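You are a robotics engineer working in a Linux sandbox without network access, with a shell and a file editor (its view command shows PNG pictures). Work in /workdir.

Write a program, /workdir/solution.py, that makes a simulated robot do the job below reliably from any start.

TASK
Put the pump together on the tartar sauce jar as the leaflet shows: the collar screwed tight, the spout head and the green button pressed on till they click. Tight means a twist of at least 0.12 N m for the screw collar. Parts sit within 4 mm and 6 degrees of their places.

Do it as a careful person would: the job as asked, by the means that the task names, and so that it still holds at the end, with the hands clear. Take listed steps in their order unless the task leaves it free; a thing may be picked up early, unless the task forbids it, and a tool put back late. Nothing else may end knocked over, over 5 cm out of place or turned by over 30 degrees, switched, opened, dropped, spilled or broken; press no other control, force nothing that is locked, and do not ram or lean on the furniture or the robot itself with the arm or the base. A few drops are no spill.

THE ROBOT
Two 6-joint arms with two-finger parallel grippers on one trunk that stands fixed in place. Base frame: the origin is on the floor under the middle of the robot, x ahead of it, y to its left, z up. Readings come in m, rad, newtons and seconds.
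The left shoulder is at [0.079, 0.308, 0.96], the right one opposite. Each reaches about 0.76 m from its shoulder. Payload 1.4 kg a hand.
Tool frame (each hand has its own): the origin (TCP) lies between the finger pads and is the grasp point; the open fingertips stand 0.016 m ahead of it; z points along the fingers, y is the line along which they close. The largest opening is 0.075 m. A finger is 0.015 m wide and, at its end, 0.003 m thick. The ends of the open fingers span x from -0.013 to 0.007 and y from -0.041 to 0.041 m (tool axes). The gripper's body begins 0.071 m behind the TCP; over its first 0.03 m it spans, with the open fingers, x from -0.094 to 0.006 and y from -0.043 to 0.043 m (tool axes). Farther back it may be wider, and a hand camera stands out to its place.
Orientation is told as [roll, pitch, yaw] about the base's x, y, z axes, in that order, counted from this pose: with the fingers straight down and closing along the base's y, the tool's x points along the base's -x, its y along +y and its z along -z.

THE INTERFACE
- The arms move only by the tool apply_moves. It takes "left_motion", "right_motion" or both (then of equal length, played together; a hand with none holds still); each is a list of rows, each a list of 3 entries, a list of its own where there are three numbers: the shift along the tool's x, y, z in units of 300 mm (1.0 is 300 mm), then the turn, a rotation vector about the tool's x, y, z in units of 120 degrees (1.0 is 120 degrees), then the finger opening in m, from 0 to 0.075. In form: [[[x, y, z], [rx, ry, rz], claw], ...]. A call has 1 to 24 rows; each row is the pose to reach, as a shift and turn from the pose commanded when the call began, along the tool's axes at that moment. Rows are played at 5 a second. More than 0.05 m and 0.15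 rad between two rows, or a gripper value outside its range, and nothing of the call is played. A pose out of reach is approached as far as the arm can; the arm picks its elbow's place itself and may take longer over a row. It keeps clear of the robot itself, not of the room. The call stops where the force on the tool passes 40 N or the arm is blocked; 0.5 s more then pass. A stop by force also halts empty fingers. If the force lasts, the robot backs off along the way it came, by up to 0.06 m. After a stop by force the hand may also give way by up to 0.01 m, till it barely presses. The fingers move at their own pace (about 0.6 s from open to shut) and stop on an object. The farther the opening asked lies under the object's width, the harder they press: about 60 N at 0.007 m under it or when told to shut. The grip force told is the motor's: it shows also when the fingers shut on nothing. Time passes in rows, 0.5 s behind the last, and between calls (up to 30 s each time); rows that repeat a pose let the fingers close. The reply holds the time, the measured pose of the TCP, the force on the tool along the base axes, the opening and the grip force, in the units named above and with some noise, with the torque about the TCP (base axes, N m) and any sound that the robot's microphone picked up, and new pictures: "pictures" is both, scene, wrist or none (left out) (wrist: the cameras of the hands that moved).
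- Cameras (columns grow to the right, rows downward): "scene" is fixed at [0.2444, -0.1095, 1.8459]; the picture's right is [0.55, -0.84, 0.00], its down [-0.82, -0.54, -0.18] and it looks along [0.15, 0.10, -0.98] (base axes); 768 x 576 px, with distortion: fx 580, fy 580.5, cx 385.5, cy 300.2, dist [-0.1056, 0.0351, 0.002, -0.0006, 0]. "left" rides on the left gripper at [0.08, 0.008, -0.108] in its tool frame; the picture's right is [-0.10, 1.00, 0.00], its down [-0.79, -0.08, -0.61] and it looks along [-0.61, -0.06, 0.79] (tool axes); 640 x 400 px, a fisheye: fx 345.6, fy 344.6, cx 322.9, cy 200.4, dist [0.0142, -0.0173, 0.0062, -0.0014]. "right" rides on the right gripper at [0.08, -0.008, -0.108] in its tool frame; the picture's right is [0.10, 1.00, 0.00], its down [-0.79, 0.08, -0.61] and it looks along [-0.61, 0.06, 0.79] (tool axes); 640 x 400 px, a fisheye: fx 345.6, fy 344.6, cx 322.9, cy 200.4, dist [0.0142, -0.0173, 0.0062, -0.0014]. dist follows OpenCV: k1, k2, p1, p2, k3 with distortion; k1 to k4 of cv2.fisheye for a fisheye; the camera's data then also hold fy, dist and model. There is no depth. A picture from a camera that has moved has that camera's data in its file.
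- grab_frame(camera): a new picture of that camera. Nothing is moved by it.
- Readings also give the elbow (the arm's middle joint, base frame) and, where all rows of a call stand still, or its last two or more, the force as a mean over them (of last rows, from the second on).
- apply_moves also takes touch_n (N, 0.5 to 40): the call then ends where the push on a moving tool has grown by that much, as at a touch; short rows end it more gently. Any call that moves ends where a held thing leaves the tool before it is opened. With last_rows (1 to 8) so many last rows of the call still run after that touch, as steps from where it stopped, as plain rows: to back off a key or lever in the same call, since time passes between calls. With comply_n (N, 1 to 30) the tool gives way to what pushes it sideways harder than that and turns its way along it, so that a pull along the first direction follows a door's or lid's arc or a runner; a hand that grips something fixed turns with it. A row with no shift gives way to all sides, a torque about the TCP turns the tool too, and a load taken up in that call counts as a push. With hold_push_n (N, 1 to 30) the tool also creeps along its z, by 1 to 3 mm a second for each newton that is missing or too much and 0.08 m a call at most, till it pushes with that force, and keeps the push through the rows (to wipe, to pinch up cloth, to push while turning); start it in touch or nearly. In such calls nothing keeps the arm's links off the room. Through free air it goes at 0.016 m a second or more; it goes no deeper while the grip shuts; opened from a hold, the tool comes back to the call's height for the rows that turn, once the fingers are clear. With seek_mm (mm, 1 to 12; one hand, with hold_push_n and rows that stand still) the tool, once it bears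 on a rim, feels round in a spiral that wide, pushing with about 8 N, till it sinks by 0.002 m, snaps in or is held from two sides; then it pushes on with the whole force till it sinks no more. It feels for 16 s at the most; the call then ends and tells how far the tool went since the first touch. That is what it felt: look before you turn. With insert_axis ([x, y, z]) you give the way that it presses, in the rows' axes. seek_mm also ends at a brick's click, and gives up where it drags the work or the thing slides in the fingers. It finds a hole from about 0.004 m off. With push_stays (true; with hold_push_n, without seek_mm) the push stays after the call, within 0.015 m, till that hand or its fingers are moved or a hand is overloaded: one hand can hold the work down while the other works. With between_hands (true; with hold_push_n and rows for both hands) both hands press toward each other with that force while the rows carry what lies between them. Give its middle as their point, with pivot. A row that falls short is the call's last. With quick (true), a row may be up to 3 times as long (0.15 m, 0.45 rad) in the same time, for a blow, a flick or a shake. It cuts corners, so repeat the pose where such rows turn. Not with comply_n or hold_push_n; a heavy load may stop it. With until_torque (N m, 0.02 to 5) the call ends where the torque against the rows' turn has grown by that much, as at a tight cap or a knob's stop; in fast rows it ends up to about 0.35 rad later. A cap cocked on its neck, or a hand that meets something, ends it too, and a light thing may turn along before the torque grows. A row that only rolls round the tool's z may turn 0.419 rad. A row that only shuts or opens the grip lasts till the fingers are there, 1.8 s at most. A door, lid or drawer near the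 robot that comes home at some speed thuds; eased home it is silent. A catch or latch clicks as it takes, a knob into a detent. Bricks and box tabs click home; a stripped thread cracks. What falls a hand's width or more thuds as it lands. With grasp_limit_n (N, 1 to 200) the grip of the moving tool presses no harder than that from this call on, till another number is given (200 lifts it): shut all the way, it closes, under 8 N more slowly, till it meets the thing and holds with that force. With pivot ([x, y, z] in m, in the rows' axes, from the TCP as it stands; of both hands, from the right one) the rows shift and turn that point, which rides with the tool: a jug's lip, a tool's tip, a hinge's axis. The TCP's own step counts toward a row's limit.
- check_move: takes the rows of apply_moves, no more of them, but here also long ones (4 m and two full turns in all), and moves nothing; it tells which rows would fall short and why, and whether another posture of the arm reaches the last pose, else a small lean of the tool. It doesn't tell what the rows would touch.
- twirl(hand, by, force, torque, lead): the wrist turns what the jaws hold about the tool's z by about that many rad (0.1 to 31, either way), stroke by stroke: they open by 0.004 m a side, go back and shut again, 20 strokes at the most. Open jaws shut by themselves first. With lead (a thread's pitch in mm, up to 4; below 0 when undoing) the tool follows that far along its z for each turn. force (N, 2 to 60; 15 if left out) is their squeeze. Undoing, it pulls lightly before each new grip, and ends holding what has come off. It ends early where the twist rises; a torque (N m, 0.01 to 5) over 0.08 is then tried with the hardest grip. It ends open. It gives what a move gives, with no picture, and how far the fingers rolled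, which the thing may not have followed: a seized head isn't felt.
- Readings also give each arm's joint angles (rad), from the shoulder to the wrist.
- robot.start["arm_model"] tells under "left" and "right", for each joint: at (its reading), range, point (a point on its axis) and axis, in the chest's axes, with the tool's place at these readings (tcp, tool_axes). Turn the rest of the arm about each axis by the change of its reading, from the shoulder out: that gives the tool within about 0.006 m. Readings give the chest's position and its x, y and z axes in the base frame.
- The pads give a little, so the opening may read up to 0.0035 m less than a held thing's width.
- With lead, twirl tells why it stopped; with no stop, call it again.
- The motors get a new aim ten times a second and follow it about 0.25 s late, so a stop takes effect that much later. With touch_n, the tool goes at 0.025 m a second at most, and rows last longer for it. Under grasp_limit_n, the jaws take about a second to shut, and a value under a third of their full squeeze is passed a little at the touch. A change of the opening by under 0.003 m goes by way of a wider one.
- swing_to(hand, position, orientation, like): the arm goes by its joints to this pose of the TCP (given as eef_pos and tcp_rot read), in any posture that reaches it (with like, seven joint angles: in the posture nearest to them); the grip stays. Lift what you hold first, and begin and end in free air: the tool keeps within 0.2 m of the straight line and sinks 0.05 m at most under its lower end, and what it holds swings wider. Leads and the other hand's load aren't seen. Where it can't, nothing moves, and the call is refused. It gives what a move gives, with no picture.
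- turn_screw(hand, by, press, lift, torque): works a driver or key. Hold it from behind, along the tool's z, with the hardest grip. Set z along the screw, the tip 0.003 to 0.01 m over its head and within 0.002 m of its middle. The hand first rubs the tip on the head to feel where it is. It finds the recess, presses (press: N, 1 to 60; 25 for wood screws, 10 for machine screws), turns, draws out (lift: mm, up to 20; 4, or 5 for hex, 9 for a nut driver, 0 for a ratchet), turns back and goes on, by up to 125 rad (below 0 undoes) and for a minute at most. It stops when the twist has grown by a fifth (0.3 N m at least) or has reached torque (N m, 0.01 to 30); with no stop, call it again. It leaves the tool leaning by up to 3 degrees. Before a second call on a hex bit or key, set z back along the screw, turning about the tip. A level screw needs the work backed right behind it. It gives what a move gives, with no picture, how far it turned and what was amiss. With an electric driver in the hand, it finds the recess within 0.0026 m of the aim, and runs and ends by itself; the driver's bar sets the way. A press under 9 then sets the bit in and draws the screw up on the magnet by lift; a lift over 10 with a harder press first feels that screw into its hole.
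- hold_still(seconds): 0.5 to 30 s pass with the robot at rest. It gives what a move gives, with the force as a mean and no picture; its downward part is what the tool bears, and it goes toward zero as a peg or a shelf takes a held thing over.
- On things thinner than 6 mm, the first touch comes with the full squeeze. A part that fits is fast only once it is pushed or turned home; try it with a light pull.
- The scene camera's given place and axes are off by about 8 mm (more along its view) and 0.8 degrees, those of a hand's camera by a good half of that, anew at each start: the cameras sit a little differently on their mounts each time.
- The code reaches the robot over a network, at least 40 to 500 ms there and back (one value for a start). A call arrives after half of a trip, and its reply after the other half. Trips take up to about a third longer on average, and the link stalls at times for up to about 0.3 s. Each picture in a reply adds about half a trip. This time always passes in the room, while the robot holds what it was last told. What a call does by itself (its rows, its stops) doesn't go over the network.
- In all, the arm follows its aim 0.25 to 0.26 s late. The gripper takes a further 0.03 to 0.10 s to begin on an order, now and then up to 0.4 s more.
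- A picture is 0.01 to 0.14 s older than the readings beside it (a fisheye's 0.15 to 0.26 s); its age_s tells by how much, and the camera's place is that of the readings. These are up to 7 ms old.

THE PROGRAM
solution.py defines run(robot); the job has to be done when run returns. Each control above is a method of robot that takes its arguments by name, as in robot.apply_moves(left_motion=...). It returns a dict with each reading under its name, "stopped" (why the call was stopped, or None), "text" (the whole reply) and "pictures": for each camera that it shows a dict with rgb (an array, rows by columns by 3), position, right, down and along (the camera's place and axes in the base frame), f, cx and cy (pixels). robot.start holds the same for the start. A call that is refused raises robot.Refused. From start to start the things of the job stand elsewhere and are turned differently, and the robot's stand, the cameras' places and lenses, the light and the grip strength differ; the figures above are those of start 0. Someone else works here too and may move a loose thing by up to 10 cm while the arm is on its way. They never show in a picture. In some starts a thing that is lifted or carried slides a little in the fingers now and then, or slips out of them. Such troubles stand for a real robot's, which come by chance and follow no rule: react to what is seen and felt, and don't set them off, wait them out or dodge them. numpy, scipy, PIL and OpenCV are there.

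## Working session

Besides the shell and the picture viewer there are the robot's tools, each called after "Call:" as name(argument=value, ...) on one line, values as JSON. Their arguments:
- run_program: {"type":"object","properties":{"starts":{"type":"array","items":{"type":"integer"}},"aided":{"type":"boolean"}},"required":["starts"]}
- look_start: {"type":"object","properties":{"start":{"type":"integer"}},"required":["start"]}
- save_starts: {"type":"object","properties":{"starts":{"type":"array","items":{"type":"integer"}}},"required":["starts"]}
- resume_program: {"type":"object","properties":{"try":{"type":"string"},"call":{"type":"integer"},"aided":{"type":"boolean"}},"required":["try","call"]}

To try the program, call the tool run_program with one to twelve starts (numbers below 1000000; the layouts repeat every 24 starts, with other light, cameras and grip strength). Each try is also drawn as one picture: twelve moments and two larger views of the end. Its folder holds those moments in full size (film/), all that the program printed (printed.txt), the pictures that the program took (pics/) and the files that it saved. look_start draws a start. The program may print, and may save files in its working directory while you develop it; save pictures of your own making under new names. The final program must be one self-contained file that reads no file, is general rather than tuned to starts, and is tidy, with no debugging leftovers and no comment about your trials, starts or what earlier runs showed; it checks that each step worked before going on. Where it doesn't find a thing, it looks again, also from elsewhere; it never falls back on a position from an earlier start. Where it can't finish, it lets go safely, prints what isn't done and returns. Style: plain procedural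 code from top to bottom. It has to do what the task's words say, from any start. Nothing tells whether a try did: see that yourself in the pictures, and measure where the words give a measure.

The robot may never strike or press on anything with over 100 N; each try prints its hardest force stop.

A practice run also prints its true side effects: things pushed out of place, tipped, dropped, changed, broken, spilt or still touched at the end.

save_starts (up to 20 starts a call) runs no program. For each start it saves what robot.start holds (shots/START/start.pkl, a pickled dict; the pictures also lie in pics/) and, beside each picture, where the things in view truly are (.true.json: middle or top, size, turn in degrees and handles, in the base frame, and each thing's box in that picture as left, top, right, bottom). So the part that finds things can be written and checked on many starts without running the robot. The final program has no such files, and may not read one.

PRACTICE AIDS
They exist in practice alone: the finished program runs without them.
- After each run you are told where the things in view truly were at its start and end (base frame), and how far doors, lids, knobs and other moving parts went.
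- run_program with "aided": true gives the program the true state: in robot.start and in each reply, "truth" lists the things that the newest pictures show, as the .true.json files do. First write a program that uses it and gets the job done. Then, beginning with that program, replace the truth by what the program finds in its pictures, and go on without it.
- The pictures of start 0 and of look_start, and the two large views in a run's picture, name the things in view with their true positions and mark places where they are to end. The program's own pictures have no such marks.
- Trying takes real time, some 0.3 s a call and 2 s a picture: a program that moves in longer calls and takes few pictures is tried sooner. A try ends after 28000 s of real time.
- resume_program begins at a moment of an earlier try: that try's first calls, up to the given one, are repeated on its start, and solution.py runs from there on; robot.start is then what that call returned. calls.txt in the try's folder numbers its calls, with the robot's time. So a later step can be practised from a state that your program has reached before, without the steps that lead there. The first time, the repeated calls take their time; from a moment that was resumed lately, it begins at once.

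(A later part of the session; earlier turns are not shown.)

```bash
cd /workdir; cat src/40_move* src/45_find*
```

```text
# ---------------------------------------------------------------- moving among things

def skin(part, spacing, radius):
    """Balls (x, y, z, radius) that cover one of the hand's blocks."""
    corners = part["corners"].reshape(2, 2, 2, 3)
    counts = [int(norm(np.diff(corners, axis=k)).max() / spacing) + 2 for k in range(3)]
    grid = np.einsum("ai,bj,ck,ijkd->abcd", *(np.linspace([1, 0], [0, 1], count) for count in counts), corners)
    outside = np.ones(counts, bool)
    outside[1:-1, 1:-1, 1:-1] = False
    return np.c_[grid[outside], np.full(outside.sum(), radius)]


FINGER_SKINS = [np.vstack([skin(parts[0], .01, 0), skin(parts[1], .016, .001), skin(parts[2], .02, .003)]) for parts in FINGER_BLOCKS]
HAND_SKIN = np.vstack([skin(HAND_BLOCKS[0], .02, .005), skin(HAND_BLOCKS[1], .03, .01), np.linspace([-.01, 0, -.135, .018], [.088, 0, -.116, .026], 6)])
BODY_FRONT, BODY_TOP = .16, .84


def arm_balls(arm, q, gap, load=None):
    """Middles and radii of balls that cover the arm at joint angles q, with the thing that it carries."""
    balls = [HAND_SKIN] + [balls + [0, side * gap / 2, 0, 0] for side, balls in zip((-1, 1), FINGER_SKINS)]
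    if load:
        balls.append(np.pad(edges(dict(load, pose=load["grasp"]), np.array([1.0, 0, 0]))[0], ((0, 0), (0, 1))))
    balls, (position, axes), joints = np.vstack(balls), true_pose(arm, q), chain(arm, q)[2]
    links = np.concatenate([np.linspace(joints[..., j, :], joints[..., j + 1, :], count, axis=-2) for j, count in ((1, 5), (2, 6), (3, 3))], -2)
    radii = np.r_[balls[:, 3], np.full(links.shape[-2], .055)] * (1 - .12 * arm["daring"])
    return np.concatenate([position[..., None, :] + balls[:, :3] @ back(axes), links], -2), radii


def distance(things, points, sideways=0.0, within=.06):
    """How far points are from the things, as far as that is within the limit; sideways widens the things."""
    flat = points.reshape(-1, 3).astype(np.float32)
    far = np.full(len(flat), within, np.float32)
    for thing in things:
        parts, (position, axes) = SHAPES[thing["kind"]], thing["pose"]
        size = max(norm(part["middle"] - parts[0]["middle"]) + part["size"] for part in parts) + within
        offsets = flat - (position + axes @ parts[0]["middle"]).astype(np.float32)
        near = np.flatnonzero(np.einsum("ij,ij->i", offsets, offsets) < size ** 2)
        for part in parts if len(near) else []:
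            origin, turned = compose(thing["pose"], part["pose"])
            local = (flat[near] - origin) @ turned
            out = np.hypot(*np.maximum(np.abs(local[:, :2]) - part["half"][:2], 0).T) - part["radius"] - sideways
            over = np.maximum(part["low"] - local[:, 2], local[:, 2] - part["high"])
            far[near] = np.minimum(far[near], np.where((out > 0) & (over > 0), np.hypot(out, over), np.maximum(out, over)))
    return far.reshape(points.shape[:-1])


def room(things, balls, others=None, table=TABLE):
    """How much room balls have to the table, to the robot's body, to the things and to other balls."""
    points, radii = balls
    body = np.hypot(np.maximum(points[..., 0] - BODY_FRONT, 0), np.maximum(points[..., 2] - BODY_TOP, 0)) - .028
    far = np.minimum(np.minimum(points[..., 2] - table, body), distance(things, points, .002, .09))
    some = (np.arange(len(radii)) % 3 == 0) | (radii > .015)
    for group in (others[1] > others[1].max() - .02, others[1] <= others[1].max() - .02) if others else ():
        apart, nearest = cKDTree(others[0][..., group, :].reshape(-1, 3)).query(points[..., some, :], distance_upper_bound=.2)
        far[..., some] = np.minimum(far[..., some], apart - others[1][group][nearest % group.sum()] - .015)
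    return (far - radii).min(-1)


def other_arm(world, arm):
    return world["arms"]["right" if arm["side"] > 0 else "left"]


def present_balls(arm):
    return arm_balls(arm, arm["q"], arm["gap"], arm["held"])


def lying(world, *but):
    """The known things that no hand holds."""
    held = [arm["held"] for arm in world["arms"].values()]
    return [thing for thing in world["things"] if not any(thing is other for other in held + list(but))]


def named(world, kind):
    return next(thing for thing in world["things"] if thing["kind"] == kind)


def forget(world, *things):
    world["things"] = [thing for thing in world["things"] if not any(thing is other for other in things)]


def lose(thing, words):
    thing["lost"] = True
    raise Setback(words)


def check_hold(arm):
    """Raises a setback if what the hand carried has left its fingers."""
    if arm["held"] and arm["gap"] < arm["held"]["least gap"]:
        thing, arm["held"] = arm["held"], None
        lose(thing, f"the {thing['kind']} slipped out of the fingers")


def go_along(world, arm, path, free=True, **options):
    reply = follow(world, {arm["name"]: path + path[-1:]}, free, **options)
    check_hold(arm)
    if reply["stopped"] and free:
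        raise Setback(f"the {arm['name']} arm was stopped: {reply['stopped']}")
    return reply


def go_straight(world, arm, goal, step=.012, free=True, **options):
    return go_along(world, arm, tool_line(arm, goal, step), free, **options)


def dip(world, arm, drop):
    """Lowers the hand by the shoulder alone, so that friction keeps the other joints where they are."""
    step = np.eye(6)[1] * -drop / chain(arm, arm["q"])[1][2, 1]
    return go_along(world, arm, list(np.linspace(arm["q"], arm["q"] + step, int(abs(drop) / .004) + 2)[1:]), free=False)


def find_way(world, arm, goal):
    """The shortest of some ways to the joint angles that keeps clear of everything, and the room that it has to spare."""
    things, others, gap = lying(world), present_balls(other_arm(world, arm)), max(arm["gap"], arm["opening"])
    ends, picker = np.array([arm["q"], goal]), np.random.default_rng(1)
    end_room, end_places = room(things, arm_balls(arm, ends, gap, arm["held"]), others), true_pose(arm, ends)[0]
    vias = []
    for q, outward in zip(ends, heading(-arm["side"] * ends[:, 0])):
        shifts = np.array([rise * UP - draw * outward for rise, draw in ((.05, 0), (.1, .03), (.16, .07), (.02, .08), (.08, .16), (.22, .15))])
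        position, axes = true_pose(arm, q)
        high = np.array([q[0], -.1, 1.5, .9, 1.57, q[5]])
        vias.append([q, *solve(arm, (position + shifts, axes), q)[0], (q + high) / 2, high])
    ways = [np.array([ends[0], first, second, ends[1]]) for first in vias[0] for second in vias[1]]
    ways.sort(key=lambda way: np.abs(np.diff(way, axis=0) * [1.5, 1.5, 1.2, .7, .6, .4]).max(1).sum() + .1 * np.diff(way, axis=0).any(1).sum())
    lowest, highest = arm["range"][:, 0] + .07, arm["range"][:, 1] - .07
    lowest[2], best = LEAST_ELBOW + .25, (-np.inf, None)
    for count in range(len(ways) + 60):
        way = ways[count] if count < len(ways) else best[1] + picker.normal(size=(4, 6)) * [[0], [.15], [.15], [0]]
        way[1:3] = np.clip(way[1:3], np.minimum(lowest, ends.min(0)), np.maximum(highest, ends.max(0)))
        path = [q for first, second in zip(way, way[1:]) if (first != second).any() for q in joint_line(arm, first, second)] or [goal]
        steps = np.vstack([path, (np.array(path[1:] + path[-1:]) + path) / 2])
        away = norm(true_pose(arm, steps)[0][:, None] - end_places)
        need = np.minimum((end_room - .002 + .2 * away).min(1), .025)
        spare = (room(things, arm_balls(arm, steps, gap, arm["held"]), others) - need).min()
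        best = max(best, (spare, way, path), key=lambda found: found[0])
        if spare >= 0:
            break
    note("travel", arm["name"], count, "spare", best[0], "ends", end_room * 1e3, "rows", len(best[2]))  #DBG
    return best[2], best[0]


def regain(world, arm):
    """Makes the commanded pose known again, where a stop or the end of the arm's reach has left it in doubt."""
    if arm["astray"] and arm["q"][2] > LEAST_ELBOW + .2:
        note("REGAIN", arm["name"], (arm["aim"] - arm["q"]) * 1e3)  #DBG
        with suppress(world["robot"].Refused):
            swing(world, arm, arm["q"])


def travel(world, arm, goal, then=None):
    """Takes the arm to the joint angles. Where it is to go on to those of then, the other arm makes way if need be."""
    other = other_arm(world, arm)
    regain(world, arm)
    if then is not None and (room([], arm_balls(arm, np.array([goal, then]), WIDE, arm["held"]), present_balls(other), -np.inf) < .025 + world["elbow room"]).any():
        park(world, other)
    path, spare = find_way(world, arm, goal)
    if (spare < 0 or world["elbow room"]) and then is not None and not parked(other):
        park(world, other)
        path, spare = find_way(world, arm, goal)
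    if spare < -.012:
        raise NoWay(f"no free way for the {arm['name']} arm")
    arm["fix"] = SAME
    go_along(world, arm, path)
    arm["astray"] |= np.abs(arm["aim"] - arm["q"]).max() > .06
    if arm["astray"]:
        regain(world, arm)
        go_along(world, arm, joint_line(arm, arm["q"], goal))


def rest_angles(arm):
    return solve(arm, (np.array([.2, .5 * arm["side"], 1.0]), tool_axes(.3 * arm["side"], .1)))[0]


def parked(arm):
    return np.abs(arm["q"] - rest_angles(arm)).max() < .1


def park(world, arm):
    if not parked(arm):
        travel(world, arm, rest_angles(arm))


def strain(q):
    """How awkward postures are: near full stretch or near the ends of the wrist's travel."""
    near_ends = [(.95 - q[..., 2]) / .4, (.72 - q[..., 2]) / .1, (q[..., 2] - 2.45) / .1, (np.abs(q[..., 3]) - 1.3) / .2,
                 (np.abs(q[..., 5]) - 1.6) / .3, (np.abs(q[..., 5]) - 1.87) / .05, (np.abs(q[..., 0]) - .8) / .3]
    return sum(np.maximum(excess, 0) ** 2 for excess in near_ends) + (q[..., 4] - 1.57) ** 2 + .5 * (np.abs(q[..., 5]) - .9) ** 2


def ease(arm, poses, rises, gap, things, others=None):
    """What it costs the arm to bring the tool down to each of the poses through the rises; infinite where it can't."""
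    position, axes = poses[0].reshape(-1, 3), poses[1].reshape(-1, 3, 3)
    cost, left, q = np.zeros(len(position)), np.flatnonzero(axes[:, 2, 2] < .2), None
    for rise in rises:
        if len(left):
            q, reached = solve(arm, (position[left] + rise * UP, axes[left]), q)
            left, q = left[reached], q[reached]
        if len(left):
            free = room(things, arm_balls(arm, q, gap), others)
            cost[left] = np.maximum(cost[left], strain(q) + (np.maximum(min(rise * .7, .015) - free, 0) / .006) ** 2)
            left, q = left[free > -.0005], q[free > -.0005]
    cost[np.setdiff1d(np.arange(len(cost)), left)] = np.inf
    return cost.reshape(poses[0].shape[:-1])


def look(world, *arms):
    """Placed views from the cameras of these arms, which stand still for it."""
    for _ in range(3):
        before = [tool_pose(arm)[0] for arm in arms]
        pictures = command(world, {arm["name"]: [arm["aim"]] for arm in arms}, pictures="wrist")["pictures"]
        if max(norm(tool_pose(arm)[0] - was) for arm, was in zip(arms, before)) < .005:
            break
        note("  RESTLESS", [norm(tool_pose(arm)[0] - was) for arm, was in zip(arms, before)])  #DBG
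    for arm in arms:
        check_hold(arm)
    views = [new_view(world, arm["name"], pictures[arm["name"]]) for arm in arms]
    expected = [expected_pose(world, view) for view in views]  #DBG
    register(world, views, .015)
    for view, was in zip(views, expected):  #DBG
        view["truth"] = world["reply"].get("truth")  #DBG
        world.setdefault("shots", []).append(view)  #DBG
        note("  look", view["name"], len(world["shots"]) - 1, "ties", view["ties"], pose_error(view["pose"], was) * 1e3, "t", view["t"])  #DBG
    return views


def adopt(world, views):
    """Takes the cameras' places in fitted views for where the hands truly are."""
    for view in views:
        arm = world["arms"][view["name"]]
        arm["fix"] = compose(arm["fix"], compose(invert(tool_pose(arm)), compose(view["pose"], invert(arm["camera"]))))


def watch(world, arm, target, facing=None, drop=.0, slopes=(.2, .35, .5, .7, .95), distances=(.21, .24, .28, .34, .41)):
    """Brings the arm's camera to look at a point, toward the heading facing or else across the other camera's line of sight.

    It leaves the other hand room to go down by drop.
    """
    azimuth, slope, far = (a.ravel() for a in np.meshgrid(np.arange(-2.4, 2.41, .2), slopes, distances))
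    lines, other = heading(azimuth) * np.cos(slope)[:, None] - UP * np.sin(slope)[:, None], other_arm(world, arm)
    axes = tool_axes(azimuth, 1.15 - slope)
    poses, cost = (target - lines * far[:, None] - axes @ arm["camera"][0], axes), 8 * far + np.abs(slope - slopes[0])
    points, radii = present_balls(other)
    cost -= .4 * (norm(poses[0] - tool_pose(arm)[0]) < .02)
    if facing is None:
        cost += 3 * (heading(azimuth) @ unit((target - compose(tool_pose(other), other["camera"])[0]) * [1, 1, 0])) ** 2
    else:
        cost -= 4 * np.cos(azimuth - facing)
    cost += ease(arm, raised(poses, -.02), [.02], WIDE, lying(world), (np.stack([points, points - UP * drop / 2, points - UP * drop]), radii + .028 + world["elbow room"]))
    blockers = placed(thing_solids([thing for thing in lying(world) if distance([thing], target) > .02]))
    for k in np.argsort(cost)[:min(30, np.isfinite(cost).sum())]:
        if not hidden(target - lines[k] * far[k], target[None], blockers)[0]:
            note("watch", arm["name"], azimuth[k], slope[k], far[k], cost[k])  #DBG
            arm["opening"] = WIDE
            if norm(poses[0][k] - tool_pose(arm)[0]) > .02 or arm["gap"] < WIDE - .005:
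                travel(world, arm, solve(arm, (poses[0][k], poses[1][k]))[0])
            return True
    return False

# ---------------------------------------------------------------- finding things

CELL = .004
LEVELS = np.array([.004, .009, .017, .026, .045, .065, .09, .118])
GRID = np.stack(np.meshgrid(np.arange(.244, .8, CELL), np.arange(-.6, .6, CELL), TABLE, indexing="ij"), -1)[:, :, 0]
# How things look beside the table's wood: lightness, blueness, greenness and fine detail, and how much each varies.
COLOURS = {"wood": ((0, .01, 0, -4.9), (.2, .07, .025, .5)), "board": ((-.19, .58, -.08, -5.1), (.15, .04, .025, .45)),
           "jar": ((-.3, .4, -.04, -4.4), (.45, .1, .04, .8)), "lid": ((-.12, .48, -.07, -5), (.2, .05, .025, .55)),
           "barrel": ((-.03, .34, -.05, -5.1), (.2, .09, .025, .45)), "ball": ((-.16, .34, -.06, -2.95), (.18, .13, .03, .45)),
           "spring": ((-.18, .33, -.06, -2.7), (.2, .18, .03, .4)), "plunger": ((-.45, .32, -.06, -4.6), (.13, .1, .03, .55)),
           "collar": ((-1.08, .49, -.08, -3.9), (.28, .08, .04, 1)), "ring": ((-.6, 1.38, -.12, -2.6), (.35, .22, .06, .8)),
           "spout": ((.18, .44, -.06, -4.1), (.25, .07, .025, .65)), "button": ((-.46, .63, .45, -4.1), (.22, .15, .13, .9)),
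           "leaflet": ((.1, .44, -.06, -4), (.4, .08, .03, 1.2))}
# The parts of each shape whose upper rims are looked for as well.
RIMS = {"jar": (1,), "lid": (0, 1), "barrel": (1, 2), "collar": (0,)}
< truncated 34 characters >"pump board", "spout board")
LEAST_SCORE = .14


def colour_picture(view):
    """The view in the terms of COLOURS."""
    if "colours" not in view:
        logs = np.log(cv2.GaussianBlur(view["rgb"].astype(np.float32), (0, 0), .8) + 8)
        table = GRID[::4, ::4].reshape(-1, 3)
        pixels = project(view, table)
        seen = sample(logs, pixels)
        wood = (sample(view["free"], pixels) > 0) & (seen[:, 0] - seen[:, 2] > .2) & ((table - view["pose"][0]) @ view["pose"][1][:, 2] > 0)
        logs -= np.median(seen[wood], 0) if wood.sum() > 10 else (5.1, 4.9, 4.6)
        light = logs.mean(-1)
        detail = np.log(cv2.GaussianBlur(np.abs(light - cv2.medianBlur(light, 5)), (0, 0), 1.5) + .004)
        view["colours"] = np.dstack([light, logs[..., 2] - logs[..., 0], logs[..., 1] - (logs[..., 0] + logs[..., 2]) / 2, detail]).astype(np.float32)
    return view["colours"]


def likeness(colours, name):
    mean, spread = np.float32(COLOURS[name])
    off = (colours - mean) / spread
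    return (1 + np.einsum("ij,ij->i", off, off) / 8) ** -6 / spread.prod()


def floor_height(things, points):
    """The height of the table under points, or of the board that lies there, or of the lid on the jar."""
    flat, boards = points * [1, 1, 0] + UP * TABLE, [thing for thing in things if "board" in thing["kind"]]
    lids = [thing for thing in things if thing["kind"] == "lid" and thing.get("seated")]
    return TABLE + .008 * (distance(boards, flat + UP * .002, within=.01) < 0) + .1275 * (distance(lids, flat + UP * .126, within=.01) < 0)


def carve(views, floor, names, levels=LEVELS):
    """For each of the named colours, how much each cell over the floor shows it in all the views."""
    cells = (floor + levels[:, None, None, None] * UP).reshape(-1, 3).astype(np.float32)
    sums, counts = np.full((len(names), len(cells)), np.log(.1), np.float32), np.ones(len(cells), np.float32)
    for view in views:
        pose = tuple(part.astype(np.float32) for part in view["pose"])
        near = np.flatnonzero(((cells - pose[0]) @ pose[1][:, 2] > .08) & ((view["name"] == "scene") | (norm(cells - pose[0]) < .6)))
        pixels = project(view, cells[near], pose)
        shown = sample(view["free"], pixels) > 0
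        near, colours = near[shown], sample(colour_picture(view), pixels[shown])
        wood, board = likeness(colours, "wood") * 3 + 10, likeness(colours, "board")
        for row, name in zip(sums, names):
            own = likeness(colours, name)
            row[near] += np.log(own / (own + wood + board * (name != "board")) + .04)
        counts[near] += 1
    return dict(zip(names, np.exp(sums / counts).reshape((len(names), len(levels)) + floor.shape[:2])))


def level_edges(views, cells):
    """The edges that all views agree on at the height of the cells, as directions of twice their angle."""
    sums, counts = np.zeros(cells.shape[:2] + (2,), np.float32), np.full(cells.shape[:2] + (1,), 1.5, np.float32)
    for view in views:
        pixels = project(view, cells).astype(np.float32)
        shown = (sample(view["free"], pixels) > 0) & (unit(view["pose"][0] - cells)[..., 2] > .25) & ((cells - view["pose"][0]) @ view["pose"][1][:, 2] > .08)
        shown = cv2.erode(np.uint8(shown), np.ones((3, 3), np.uint8))[..., None]
        fine = cv2.remap(colour_picture(view), cv2.resize(pixels, None, fx=3, fy=3), None, cv2.INTER_LINEAR)[..., :2]
        x, y = (cv2.Sobel(fine, -1, k, 1 - k, scale=1 / 4) for k in (0, 1))
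        turned = np.dstack([(x * x - y * y).sum(-1), 2 * (x * y).sum(-1)]) / ((x * x + y * y).sum(-1, keepdims=True) + .005)
        sums += cv2.resize(turned, cells.shape[1::-1], interpolation=cv2.INTER_AREA) * shown
        counts += shown
    return sums / counts


def rim_score(part, pose, field):
    """How well the upper rim of a thing's part lies on the edges, with the thing over each cell."""
    on_top = part["points"][:, 2] > part["high"] - .0001
    cells, twice = part["points"][on_top] @ pose[1].T / CELL, 2 * np.arctan2(*(part["along"][on_top] @ pose[1].T).T[1::-1])
    ticks = np.arange(-20, 21)
    marks = np.maximum(1 - np.abs(ticks - cells[:, :2, None]), 0)
    kernels = np.einsum("pi,pj,pk->kij", marks[:, 0], marks[:, 1], -heading(twice)[:, :2] / len(twice))
    return sum(cv2.filter2D(field[..., k], -1, kernels[k], borderType=cv2.BORDER_CONSTANT) for k in (0, 1))


def find_leaflet(white):
    """The leaflet that stands behind the work, if its foot shows in a carved level, and the cells that it hides."""
    labels = cv2.connectedComponents(cv2.morphologyEx(np.uint8(cv2.blur(white, (3, 3)) > .25), cv2.MORPH_OPEN, np.ones((3, 9), np.uint8)))[1]
    mask = (labels == np.bincount(labels[-2], labels[-2] > 0).argmax()) & (labels > 0)
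    columns, behind = np.flatnonzero(mask.any(0)), cv2.dilate(np.uint8(mask), np.ones((7, 9), np.uint8)) > 0
    if not 40 < len(columns) < 160:
        return [], behind
    x, y, _ = GRID[mask.argmax(0)[columns], columns].T
    slopes = np.linspace(-.25, .25, 21)
    fronts = np.median(x - slopes[:, None] * (y - y.mean()), 1)
    best = (np.abs(x - slopes[:, None] * (y - y.mean()) - fronts[:, None]) < CELL).sum(1).argmax()
    return [dict(kind="leaflet", pose=(np.array([fronts[best], y.mean(), TABLE]), turn(-slopes[best] * UP)))], behind


def find_front(marks):
    """The table's front edge, as its slope and its x before the robot's middle: there the wood's grain ends."""
    slopes = np.linspace(-.06, .06, 13)
    fronts = np.quantile(marks[:, 0] - slopes[:, None] * marks[:, 1], .003, axis=1)
    return slopes[fronts.argmax()], fronts.max() - .005


def inland(world, points):
    """How far points lie behind the table's front edge."""
    return points[..., 0] - world["front"][0] * points[..., 1] - world["front"][1]


def attitudes(kind):
    """The ways in which a thing may rest, as poses over a point of the floor."""
    yaws = {"jar": (10, 90), "lid": (10, 90), "spout": (12, 360), "pump board": (6, 180), "spout board": (6, 180)}.get(kind, (1, 1))
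    poses = [(np.zeros(3), turn(UP * np.radians(yaw))) for yaw in range(0, yaws[1], yaws[0])]
    leans = {"barrel": (.6, 1.52), "spring": (np.pi / 2,), "plunger": (1.63,), "ring": (np.pi / 2,)}.get(kind, ())
    for lean in leans:
        for yaw in range(0, 180 if lean == np.pi / 2 else 360, 15):
            axes = turn(UP * np.radians(yaw)) @ turn([0, lean, 0])
            poses.append((UP * SHAPES[kind][0]["radius"] * np.sin(lean) - axes[:, 2] * [1, 1, 0] * SHAPES[kind][0]["high"] / 2, axes))
    return poses


def guesses(kind, views, volume, floor, things):
    """The likeliest places of a thing in a carved volume, each with its "colour" score."""
    half = int(max(norm(part["middle"]) + part["size"] for part in SHAPES[kind]) / CELL) + 4
    around = np.stack(np.meshgrid(LEVELS[:len(volume)], *[np.arange(-half, half + 1) * CELL] * 2, indexing="ij"), -1)[..., [1, 2, 0]]
    cells = floor + LEVELS[:len(volume), None, None, None] * UP
    found, volume = [], volume * (distance(things, cells, within=.01) > .003)
    rims = [(SHAPES[kind][k], level_edges(views, floor + UP * SHAPES[kind][k]["high"])) for k in RIMS.get(kind, ())]
    for position, axes in attitudes(kind):
        far = distance([dict(kind=kind, pose=(position, axes))], around, within=.02)
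        inside = far < 0
        beside = (far > .004) & (far < .009) & inside.any((1, 2), keepdims=True) & ~inside.any(0)
        kernel = np.float32(inside / inside.sum() - .7 * beside / beside.sum())
        score = sum(cv2.filter2D(level, -1, weights, borderType=cv2.BORDER_CONSTANT) for level, weights in zip(volume, kernel) if weights.any())
        if axes[2, 2] < .99:
            score = score * (.6 if kind == "ring" else .9)
        elif rims:
            score = score + sum(rim_score(part, (position, axes), field) for part, field in rims) * 2 / len(rims)
        peaks = np.argwhere((score == cv2.dilate(score, np.ones((7, 7)))) & (score > .03))
        for i, k in peaks[np.argsort(-score[tuple(peaks.T)])[:12]]:
            found.append(dict(kind=kind, pose=(floor[i, k] + position, axes), colour=score[i, k]))
    if kind == "plunger":
        found += [dict(kind=kind, pose=compose(thing["pose"], (np.array([.08, .065, .008]), np.eye(3))), colour=.4) for thing in things if thing["kind"] == "spout board"]
    kept = []
    for guess in sorted(found, key=lambda guess: -guess["colour"]):
        middle, up = middle_of(guess), guess["pose"][1][:, 2]
        twins = [norm(middle_of(other) - middle) < .025 and abs(other["pose"][1][:, 2] @ up) > .9 for other in kept]
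        if len(kept) < 4 and not any(twins) and distance(things, middle + UP * .012) > -.001:
            kept.append(guess)
    return kept


def best_views(views, thing, things, count=7):
    """The views that show most of a thing, taken in turn from the different cameras."""
    ranked = {}
    for view in views:
        points = edges(thing, view["pose"][0])[0][::3]
        share = in_sight(view, points, placed(thing_solids(things) + view["solids"]))[1].mean()
        if share > .15:
            ranked.setdefault(view["name"], []).append((-share * view["f"] / norm(middle_of(thing) - view["pose"][0]), view))
    ranked = [(worth / (1 + k), view) for own in ranked.values() for k, (worth, view) in enumerate(sorted(own, key=lambda pair: pair[0]))]
    return [view for _, view in sorted(ranked, key=lambda pair: pair[0])[:count]]


def tipped(guess, downhill, lean):
    """The guess leaning that way from a board's edge, with its lowest point on the table."""
    tip = turn(np.cross(UP, downhill) * lean)
    pose = middle_of(guess) + tip @ (guess["pose"][0] - middle_of(guess)), tip @ guess["pose"][1]
    return dict(guess, pose=raised(pose, TABLE - edges(dict(guess, pose=pose), UP * 9)[0][:, 2].min()))


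def refine(guess, views, things):
    """The guess fitted to the views: as it is, or else tilted, as on the edge of a board."""
    kind, views, guess = guess["kind"], best_views(views, guess, things), dict(guess, score=0.0)
    size, twist, upright = SHAPES[kind][0]["size"], .06 * (kind in UNROUND), lean_of(guess["pose"][1]) < .1
    if not views:
        return guess
    if kind == "ball":
        fit([guess], [freedom(.001, .001, .0003, 0, 0, 0)], views, things)
        return dict(guess, score=guess["colour"] * .7)
    spokes, tries = heading(np.arange(24) * np.pi / 12), []
    low = floor_height(things, middle_of(guess) + spokes * size) < TABLE + .004
    if upright and 0 < low.mean() < 1 and kind not in ("jar", "pump board", "spout board"):
        tries = [tipped(guess, unit(spokes[low].mean(0)), np.arcsin(min(.008 / size / share, .7))) for share in (.9, 1.25, 1.7)]
    if upright:
        fit([guess], [freedom(.003, .003, .0004, .003, .03 * (kind == "spout") + .003, twist, axes=guess["pose"][1])], views, things, .007)
    else:
        tries = [dict(guess)]
    for tilted in tries:
        lean, about = min(.0015 / size, .08) + .05 * (not upright), middle_of(tilted) - tilted["pose"][0]
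        fit([tilted], [freedom(.003, .003, .0015, lean, lean, twist if upright else .1, about=about)], views, things, .008)
    return max([guess] + tries, key=lambda found: found["score"] + .02 * (found is guess))


def tidy_axes(thing):
    """Turns a round thing's own axes about its axis till their y is level, and takes the end of a lying spring
    that is nearer to the robot for its top."""
    (position, axes), kind = thing["pose"], thing["kind"]
    if kind in ("spring", "ring") and axes[2, 2] < .5 and axes[:2, 2] @ (position[:2] - [.06, np.copysign(.3, position[1])]) > 0:
        position, axes = 2 * middle_of(thing) - position, axes * [1, -1, -1]
    if kind not in UNROUND:
        thing["pose"] = position, turn(UP * np.arctan2(axes[1, 2], axes[0, 2])) @ turn([0, lean_of(axes) * (lean_of(axes) > .03), 0])


def find(world, kinds, views, height=None, least=LEAST_SCORE):
    """Adds a thing of each of the kinds to the known things, on the floor or at a height. Returns the kinds that didn't show."""
    things, missing = world["things"], []
    floor = GRID + UP * height if height else GRID * [1, 1, 0] + UP * floor_height(things, GRID)[..., None]
    volumes = carve(views, floor, list({kind.split()[-1] for kind in kinds}), LEVELS[1:2] if "board" in kinds[0] else LEVELS)
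    for kind in kinds:
        volume = volumes[kind.split()[-1]] * (~world["behind"] & (inland(world, GRID) > -.04))
        tries = guesses(kind, views, volume, floor, things)
        if "board" in kind:
            tries += [dict(guess, pose=(guess["pose"][0], guess["pose"][1] * [-1, -1, 1])) for guess in tries]
        tries = [refine(guess, views, things) for guess in tries if guess["colour"] > .7 * tries[0]["colour"]]
        best = max(tries, key=lambda guess: guess["score"] + guess["colour"] / 2, default=None)
        note("find", kind, [(round(t["colour"], 2), round(t["score"], 2), round(np.degrees(lean_of(t["pose"][1])))) for t in tries], best and best["pose"][0] * 1e3)  #DBG
        if best and min(best["score"], best["colour"] / .55) > least:
            tidy_axes(best)
            things.append(best)
        else:
            missing.append(kind)
    return missing


def survey(world, views):
    """Finds the leaflet, the boards, the jar and the parts in the views of the look round."""
    world["front"] = find_front(world["marks"])
    leaflets, world["behind"] = find_leaflet(carve(views, GRID, ["leaflet"], LEVELS[:1])["leaflet"][0])
    choices = [list(leaflets), list(leaflets)]
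    for world["things"], boards in zip(choices, (["pump board", "spout board"], ["spout board", "pump board"])):
        find(world, boards, views)
    world["things"] = max(choices, key=lambda things: sum(thing.get("score", 0) for thing in things))
    find(world, ["jar", "lid", "ring", "ring", "button", "spout", "spring", "barrel", "plunger", "collar", "ball"], views)


def read_label(world, views):
    """Adds what the views tell of how much print there is on each of the jar's four sides."""
    jar = named(world, "jar")
    across, height = np.meshgrid(np.arange(-.036, .037, .001), np.arange(.04, .086, .001))
    for side, seen in enumerate(jar.setdefault("print", [[], [], [], []])):
        axes = jar["pose"][1] @ turn(UP * side * np.pi / 2)
        points = jar["pose"][0] + np.stack([across, 0 * across - .053, height], -1) @ axes.T
        for view in views:
            line = view["pose"][0] - points.mean((0, 1))
            sharpness = unit(line) @ -axes[:, 1] * view["f"] / norm(line)
            shown = in_sight(view, points[::3, ::3].reshape(-1, 3), placed(thing_solids(lying(world)) + view["solids"]))[1]
            if sharpness > 300 and shown.mean() > .5:
                grey = np.log(sample(view["rgb"], project(view, points)).mean(-1) + 15)
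                marks = np.abs(cv2.GaussianBlur(grey, (0, 0), 1) - cv2.GaussianBlur(grey, (0, 0), 3))
                seen.append(np.median(marks[::3, ::3].ravel()[shown]))
```

```bash
cd /workdir; cat src/50_plan* src/55_search*
```

```text
# ---------------------------------------------------------------- planning grips

PINCH = np.array([-.001, 0, .010])
YAWS, TILTS = np.meshgrid(np.arange(24) * np.pi / 12, np.radians([-60, -45, -30, -15, 0, 8, 16, 23, 30, 36, 42, 55, 70]), indexing="ij")
# For each part: how high up it the fingertips reach, its width there, and the turn after which it looks the same.
GRIPS = {"lid": (.014, .042, np.pi / 2), "barrel": (.1262, .042, 0), "ball": (.001, .014, 0), "spring": (.050, .022, 0), "plunger": (.080, .0114, 0),
         "collar": (.008, .053, 0), "ring": (.0012, .026, 0), "spout": (.011, .0296, 2 * np.pi), "button": (.0015, .0374, 0)}
# For each part: what it goes on or into, the height of the mouth there, how high up the part it meets that,
# how high over the jar's foot it is let go, and how far off it may be sideways.
MOUNTS = {"lid": ("jar", .124, 0, .118, .001), "barrel": ("lid", .0343, .005, .0345, .001), "ball": ("barrel", .134, 0, .168, .002),
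          "spring": ("barrel", .134, 0, .123, .0009), "plunger": ("barrel", .134, 0, .125, .0008), "collar": ("plunger", .1043, .022, .152, .0008),
          "ring": ("plunger", .1043, 0, .172, .0007), "spout": ("plunger", .1043, 0, .215, .0007), "button": ("spout", .0385, 0, .2455, .0007)}
AWKWARD = 6.0
JAR_REACH = .45


def grips(kind):
    """The tool's poses in a part's own frame at which it may be gripped, by yaw and tilt."""
    axes = tool_axes(YAWS, TILTS)
    height = GRIPS[kind][0] + .006 * np.cos(TILTS) + .007 * np.abs(np.sin(TILTS))
    return UP * height[..., None] - axes @ PINCH, axes


def grip_costs(kind):
    """What speaks against each grip on the part itself; the spout's tube has to lie between the fingers."""
    crosswise = np.abs(np.sin(YAWS)) * (kind == "spout")
    return 2 * (TILTS - .15) ** 2 + np.where(crosswise < np.where(np.cos(YAWS) > 0, .55, .3), 2 * crosswise, np.inf)


def same_turns(kind):
    """The turns about its axis that leave a part looking the same, in steps of the grips' yaw."""
    return np.arange(0, 24, round(GRIPS[kind][2] * 12 / np.pi) or 1)


def lift_height(thing):
    """How far a hand is raised to be clear of the thing that it would grip."""
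    return .055 if thing["kind"] in ("spring", "plunger", "lid", "collar", "spout") else .045


def pick_costs(world, thing, things):
    """The cost of each grip for taking the thing, for each arm; grips like those that have led to a setback cost more."""
    kind, poses, costs = thing["kind"], compose(thing["pose"], grips(thing["kind"])), []
    for name, arm in world["arms"].items():
        cost = grip_costs(kind) + 40 * poses[1][..., 2, 1] ** 2
        usable = (cost < AWKWARD) & (norm(thing["pose"][0][:2] - arm["points"][0][:2]) < .76)
        cost[usable] += ease(arm, (poses[0][usable], poses[1][usable]), (0, .015, lift_height(thing)), min(GRIPS[kind][1] + .014, WIDE), things + [thing])
        for axes in [axes for who, what, axes in world["tried"] if (who, what) == (name, kind)]:
            cost += 1.5 * (norm(turn_vector(poses[1] @ axes.T)) < .45)
        costs.append(np.where(usable, cost, np.inf))
    return np.array(costs)


def place_costs(arm, kind, place, rise, things):
    """The cost of each grip for setting a part down at the place, turned as suits it best."""
    cost = ease(arm, compose(place, grips(kind)), (0, rise / 2, rise), GRIPS[kind][1] + .008, things)
    return np.min([np.roll(cost, -steps, 0) for steps in same_turns(kind)], 0)


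def best_grip(world, kind, costs):
    """The least of the costs, which are given for each arm, with its arm and grip."""
    index, yaw, tilt = np.unravel_index(np.argmin(costs), np.shape(costs))
    note("grip", kind, np.min(costs, (1, 2)), np.degrees([YAWS[yaw, tilt], TILTS[yaw, tilt]]))  #DBG
    return np.min(costs), list(world["arms"].values())[index], tuple(part[yaw, tilt] for part in grips(kind))


def best_turn(world, arm, place, rise):
    """The place, turned as suits the arm best for setting down what it holds; None if no turn will do."""
    thing = arm["held"]
    axes = place[1] @ turn(np.multiply.outer(same_turns(thing["kind"]) * np.pi / 12, UP))
    poses = compose((np.broadcast_to(place[0], axes.shape[:-1]), axes), invert(thing["grasp"]))
    for lift in (.002, .006, .012):
        cost = ease(arm, raised(poses, lift), (0, rise / 2 - lift, rise - lift), arm["gap"] + .008, lying(world))
        if np.isfinite(cost.min()):
            return place[0], axes[cost.argmin()]


def plan_place(world, arm, place, rise):
    place = best_turn(world, arm, place, rise)
    if place is None:
        raise NoWay(f"the {arm['held']['kind']} can't be brought to its place as it is held")
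    return place


def fits_in(world, thing, place, things):
    """Whether a thing would stand free at the place, with all of its foot on one floor."""
    points = edges(dict(thing, pose=place), UP * 9)[0]
    feet = points[points[:, 2] < points[:, 2].min() + .004, None] + heading(np.arange(4) * np.pi / 2) * .01
    return distance(things, points + UP * .012).min() > .009 and np.ptp(floor_height(things, feet)) == 0 and inland(world, feet).min() > .005


def free_spots(world, thing, things, arms, count=8):
    """Places on the table or a board where a thing could stand with room for the fingers, the handiest for the arms first."""
    foot = norm(SHAPES[thing["kind"]][0]["half"]) + SHAPES[thing["kind"]][0]["radius"]
    spots = GRID[::3, ::3].reshape(-1, 3)
    floors = floor_height(things, spots[:, None] + heading(np.arange(12) * np.pi / 6) * (foot + .011))
    spots = spots * [1, 1, 0] + UP * floors[:, :1]
    near = np.min([distance([other], np.c_[spots[:, :2], np.full(len(spots), TABLE + height)], within=.2) - foot - margin for other in things
                   for height, margin in ((.0135, .02), (.06, .05)) if "board" not in other["kind"]], 0)
    for board in [other for other in things if "board" in other["kind"]]:
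        for part in SHAPES[board["kind"]][1:]:
            near = np.minimum(near, norm((spots - compose(board["pose"], part["pose"])[0])[:, :2]) - part["radius"] - foot - .02)
    reach = np.max([np.abs(norm(spots[:, :2] - arm["points"][0][:2]) - .39) for arm in arms], 0)
    cost = norm(spots - thing["pose"][0]) + 4 * np.maximum(reach - .08, 0) - 3 * np.minimum(near, .025)
    cost[(near < 0) | (np.ptp(floors, axis=1) > 0) | (inland(world, spots) < foot + .017)] = np.inf
    chosen = []
    while len(chosen) < count and np.isfinite(cost.min()):
        chosen.append(spots[cost.argmin()])
        cost[norm(spots - chosen[-1]) < .07] = np.inf
    return chosen


def plan_shift(world, thing, picks, things, onward=(0, 0)):
    """The cost, arm, grip and place for standing a thing elsewhere, from where it is easy to take on at the onward costs."""
    kind, arms, best = thing["kind"], list(world["arms"].values()), (np.inf, None, None, None)
    first = np.min(picks, (1, 2)).argmin()
    last = (np.min(onward, (1, 2)) + (np.arange(2) != first)).argmin() if np.ndim(onward) > 1 else first
    for count, position in enumerate(free_spots(world, thing, things, [arms[first], arms[last]])):
        there = [ease(arm, compose((position, np.eye(3)), grips(kind)), (0, .02, .045), min(GRIPS[kind][1] + .014, WIDE), things) for arm in arms]
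        for steps in range(24):
            turned = np.roll(there, -steps, 1)
            cost = np.min(turned + picks) + min(np.min(own + grip_costs(kind) + later) for own, later in zip(turned, onward)) + .3 * count
            place = position, turn(UP * steps * np.pi / 12)
            if cost < best[0] and fits_in(world, thing, place, things):
                best = cost, turned + picks, place
        if best[0] < 3 + .5 * count:
            break
    return (best[0], *best_grip(world, kind, best[1])[1:], best[2]) if np.isfinite(best[0]) else best


# ---------------------------------------------------------------- looking again

SEARCH_SPOTS = [(.42, .25), (.42, -.25), (.45, 0), (.6, .15), (.6, -.15), (.42, .45), (.42, -.45)]


def pump(world):
    """The jar and what sits on it."""
    return [thing for thing in world["things"] if thing["kind"] == "jar" or thing.get("seated")]


def carry(things, before, after):
    """Moves things along with one that went from before to after."""
    for thing in things:
        thing["pose"] = compose(compose(after, invert(before)), thing["pose"])


def views_of(world, target):
    """Views of a point from above: some from each empty hand that can get near, and the scene camera's."""
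    views = []
    for arm in sorted(world["arms"].values(), key=parked):
        toward = np.arctan2(*(target - arm["points"][0])[1::-1])
        for aside in () if arm["held"] else (-.9, .9):
            before = arm["q"]
            if watch(world, arm, target, toward + aside, slopes=(.9, .7, 1.1), distances=(.26, .3, .36)) and (aside < 0 or norm(arm["q"] - before) > .1):
                views += look(world, arm)
        park(world, arm)
    views.append(new_view(world, "scene", world["robot"].grab_frame(camera="scene")["pictures"]["scene"]))
    register(world, views[-1:], .015)
    return views


def find_pump(world, views, least):
    """Finds the jar anew by the lid that sits on it. Tells whether it did."""
    parts, jar, lid = pump(world), named(world, "jar"), named(world, "lid")
    forget(world, *parts)
    found = not find(world, ["lid"], views, lid["pose"][0][2] - TABLE, least)
    if found:
        position, axes = world["things"].pop()["pose"]
        turned = wrap(yaw_of(axes) - yaw_of(lid["pose"][1]), np.pi / 2)
        carry(parts, lid["pose"], (np.r_[position[:2], lid["pose"][0][2]], turn(turned * UP) @ lid["pose"][1]))
        jar.update(lost=False, print=[[], [], [], []])
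    world["things"] += parts
    return found


def search(world, kind, lost=None):
    """Looks for a thing of the kind, first where it was lost and then all over the table; the longer it looks, the less sure it has to be."""
    views, covered = [], kind == "jar" and len(pump(world)) > 1
    spots = ([lost["pose"][0][:2]] if lost else []) + SEARCH_SPOTS
    if not covered:
        forget(world, lost)
    for (x, y), least in zip(spots, np.linspace(.24, LEAST_SCORE, len(spots))):
        views += views_of(world, np.array([x, y, TABLE + (.17 if kind == "jar" else .05)]))
        if find_pump(world, views, least) if covered else not find(world, [kind], views, least=least):
            if any(thing["kind"] == "jar" for thing in world["things"]):
                read_label(world, views)
            return lost if covered else world["things"][-1]
    raise NotFound(f"the {kind} can't be found")


def locate(world, kind):
    """A thing of the kind that isn't set in yet; if none is known, it is searched for."""
    known = [thing for thing in world["things"] if thing["kind"] == kind and not thing.get("seated")]
    return known[0] if known else search(world, kind)
```

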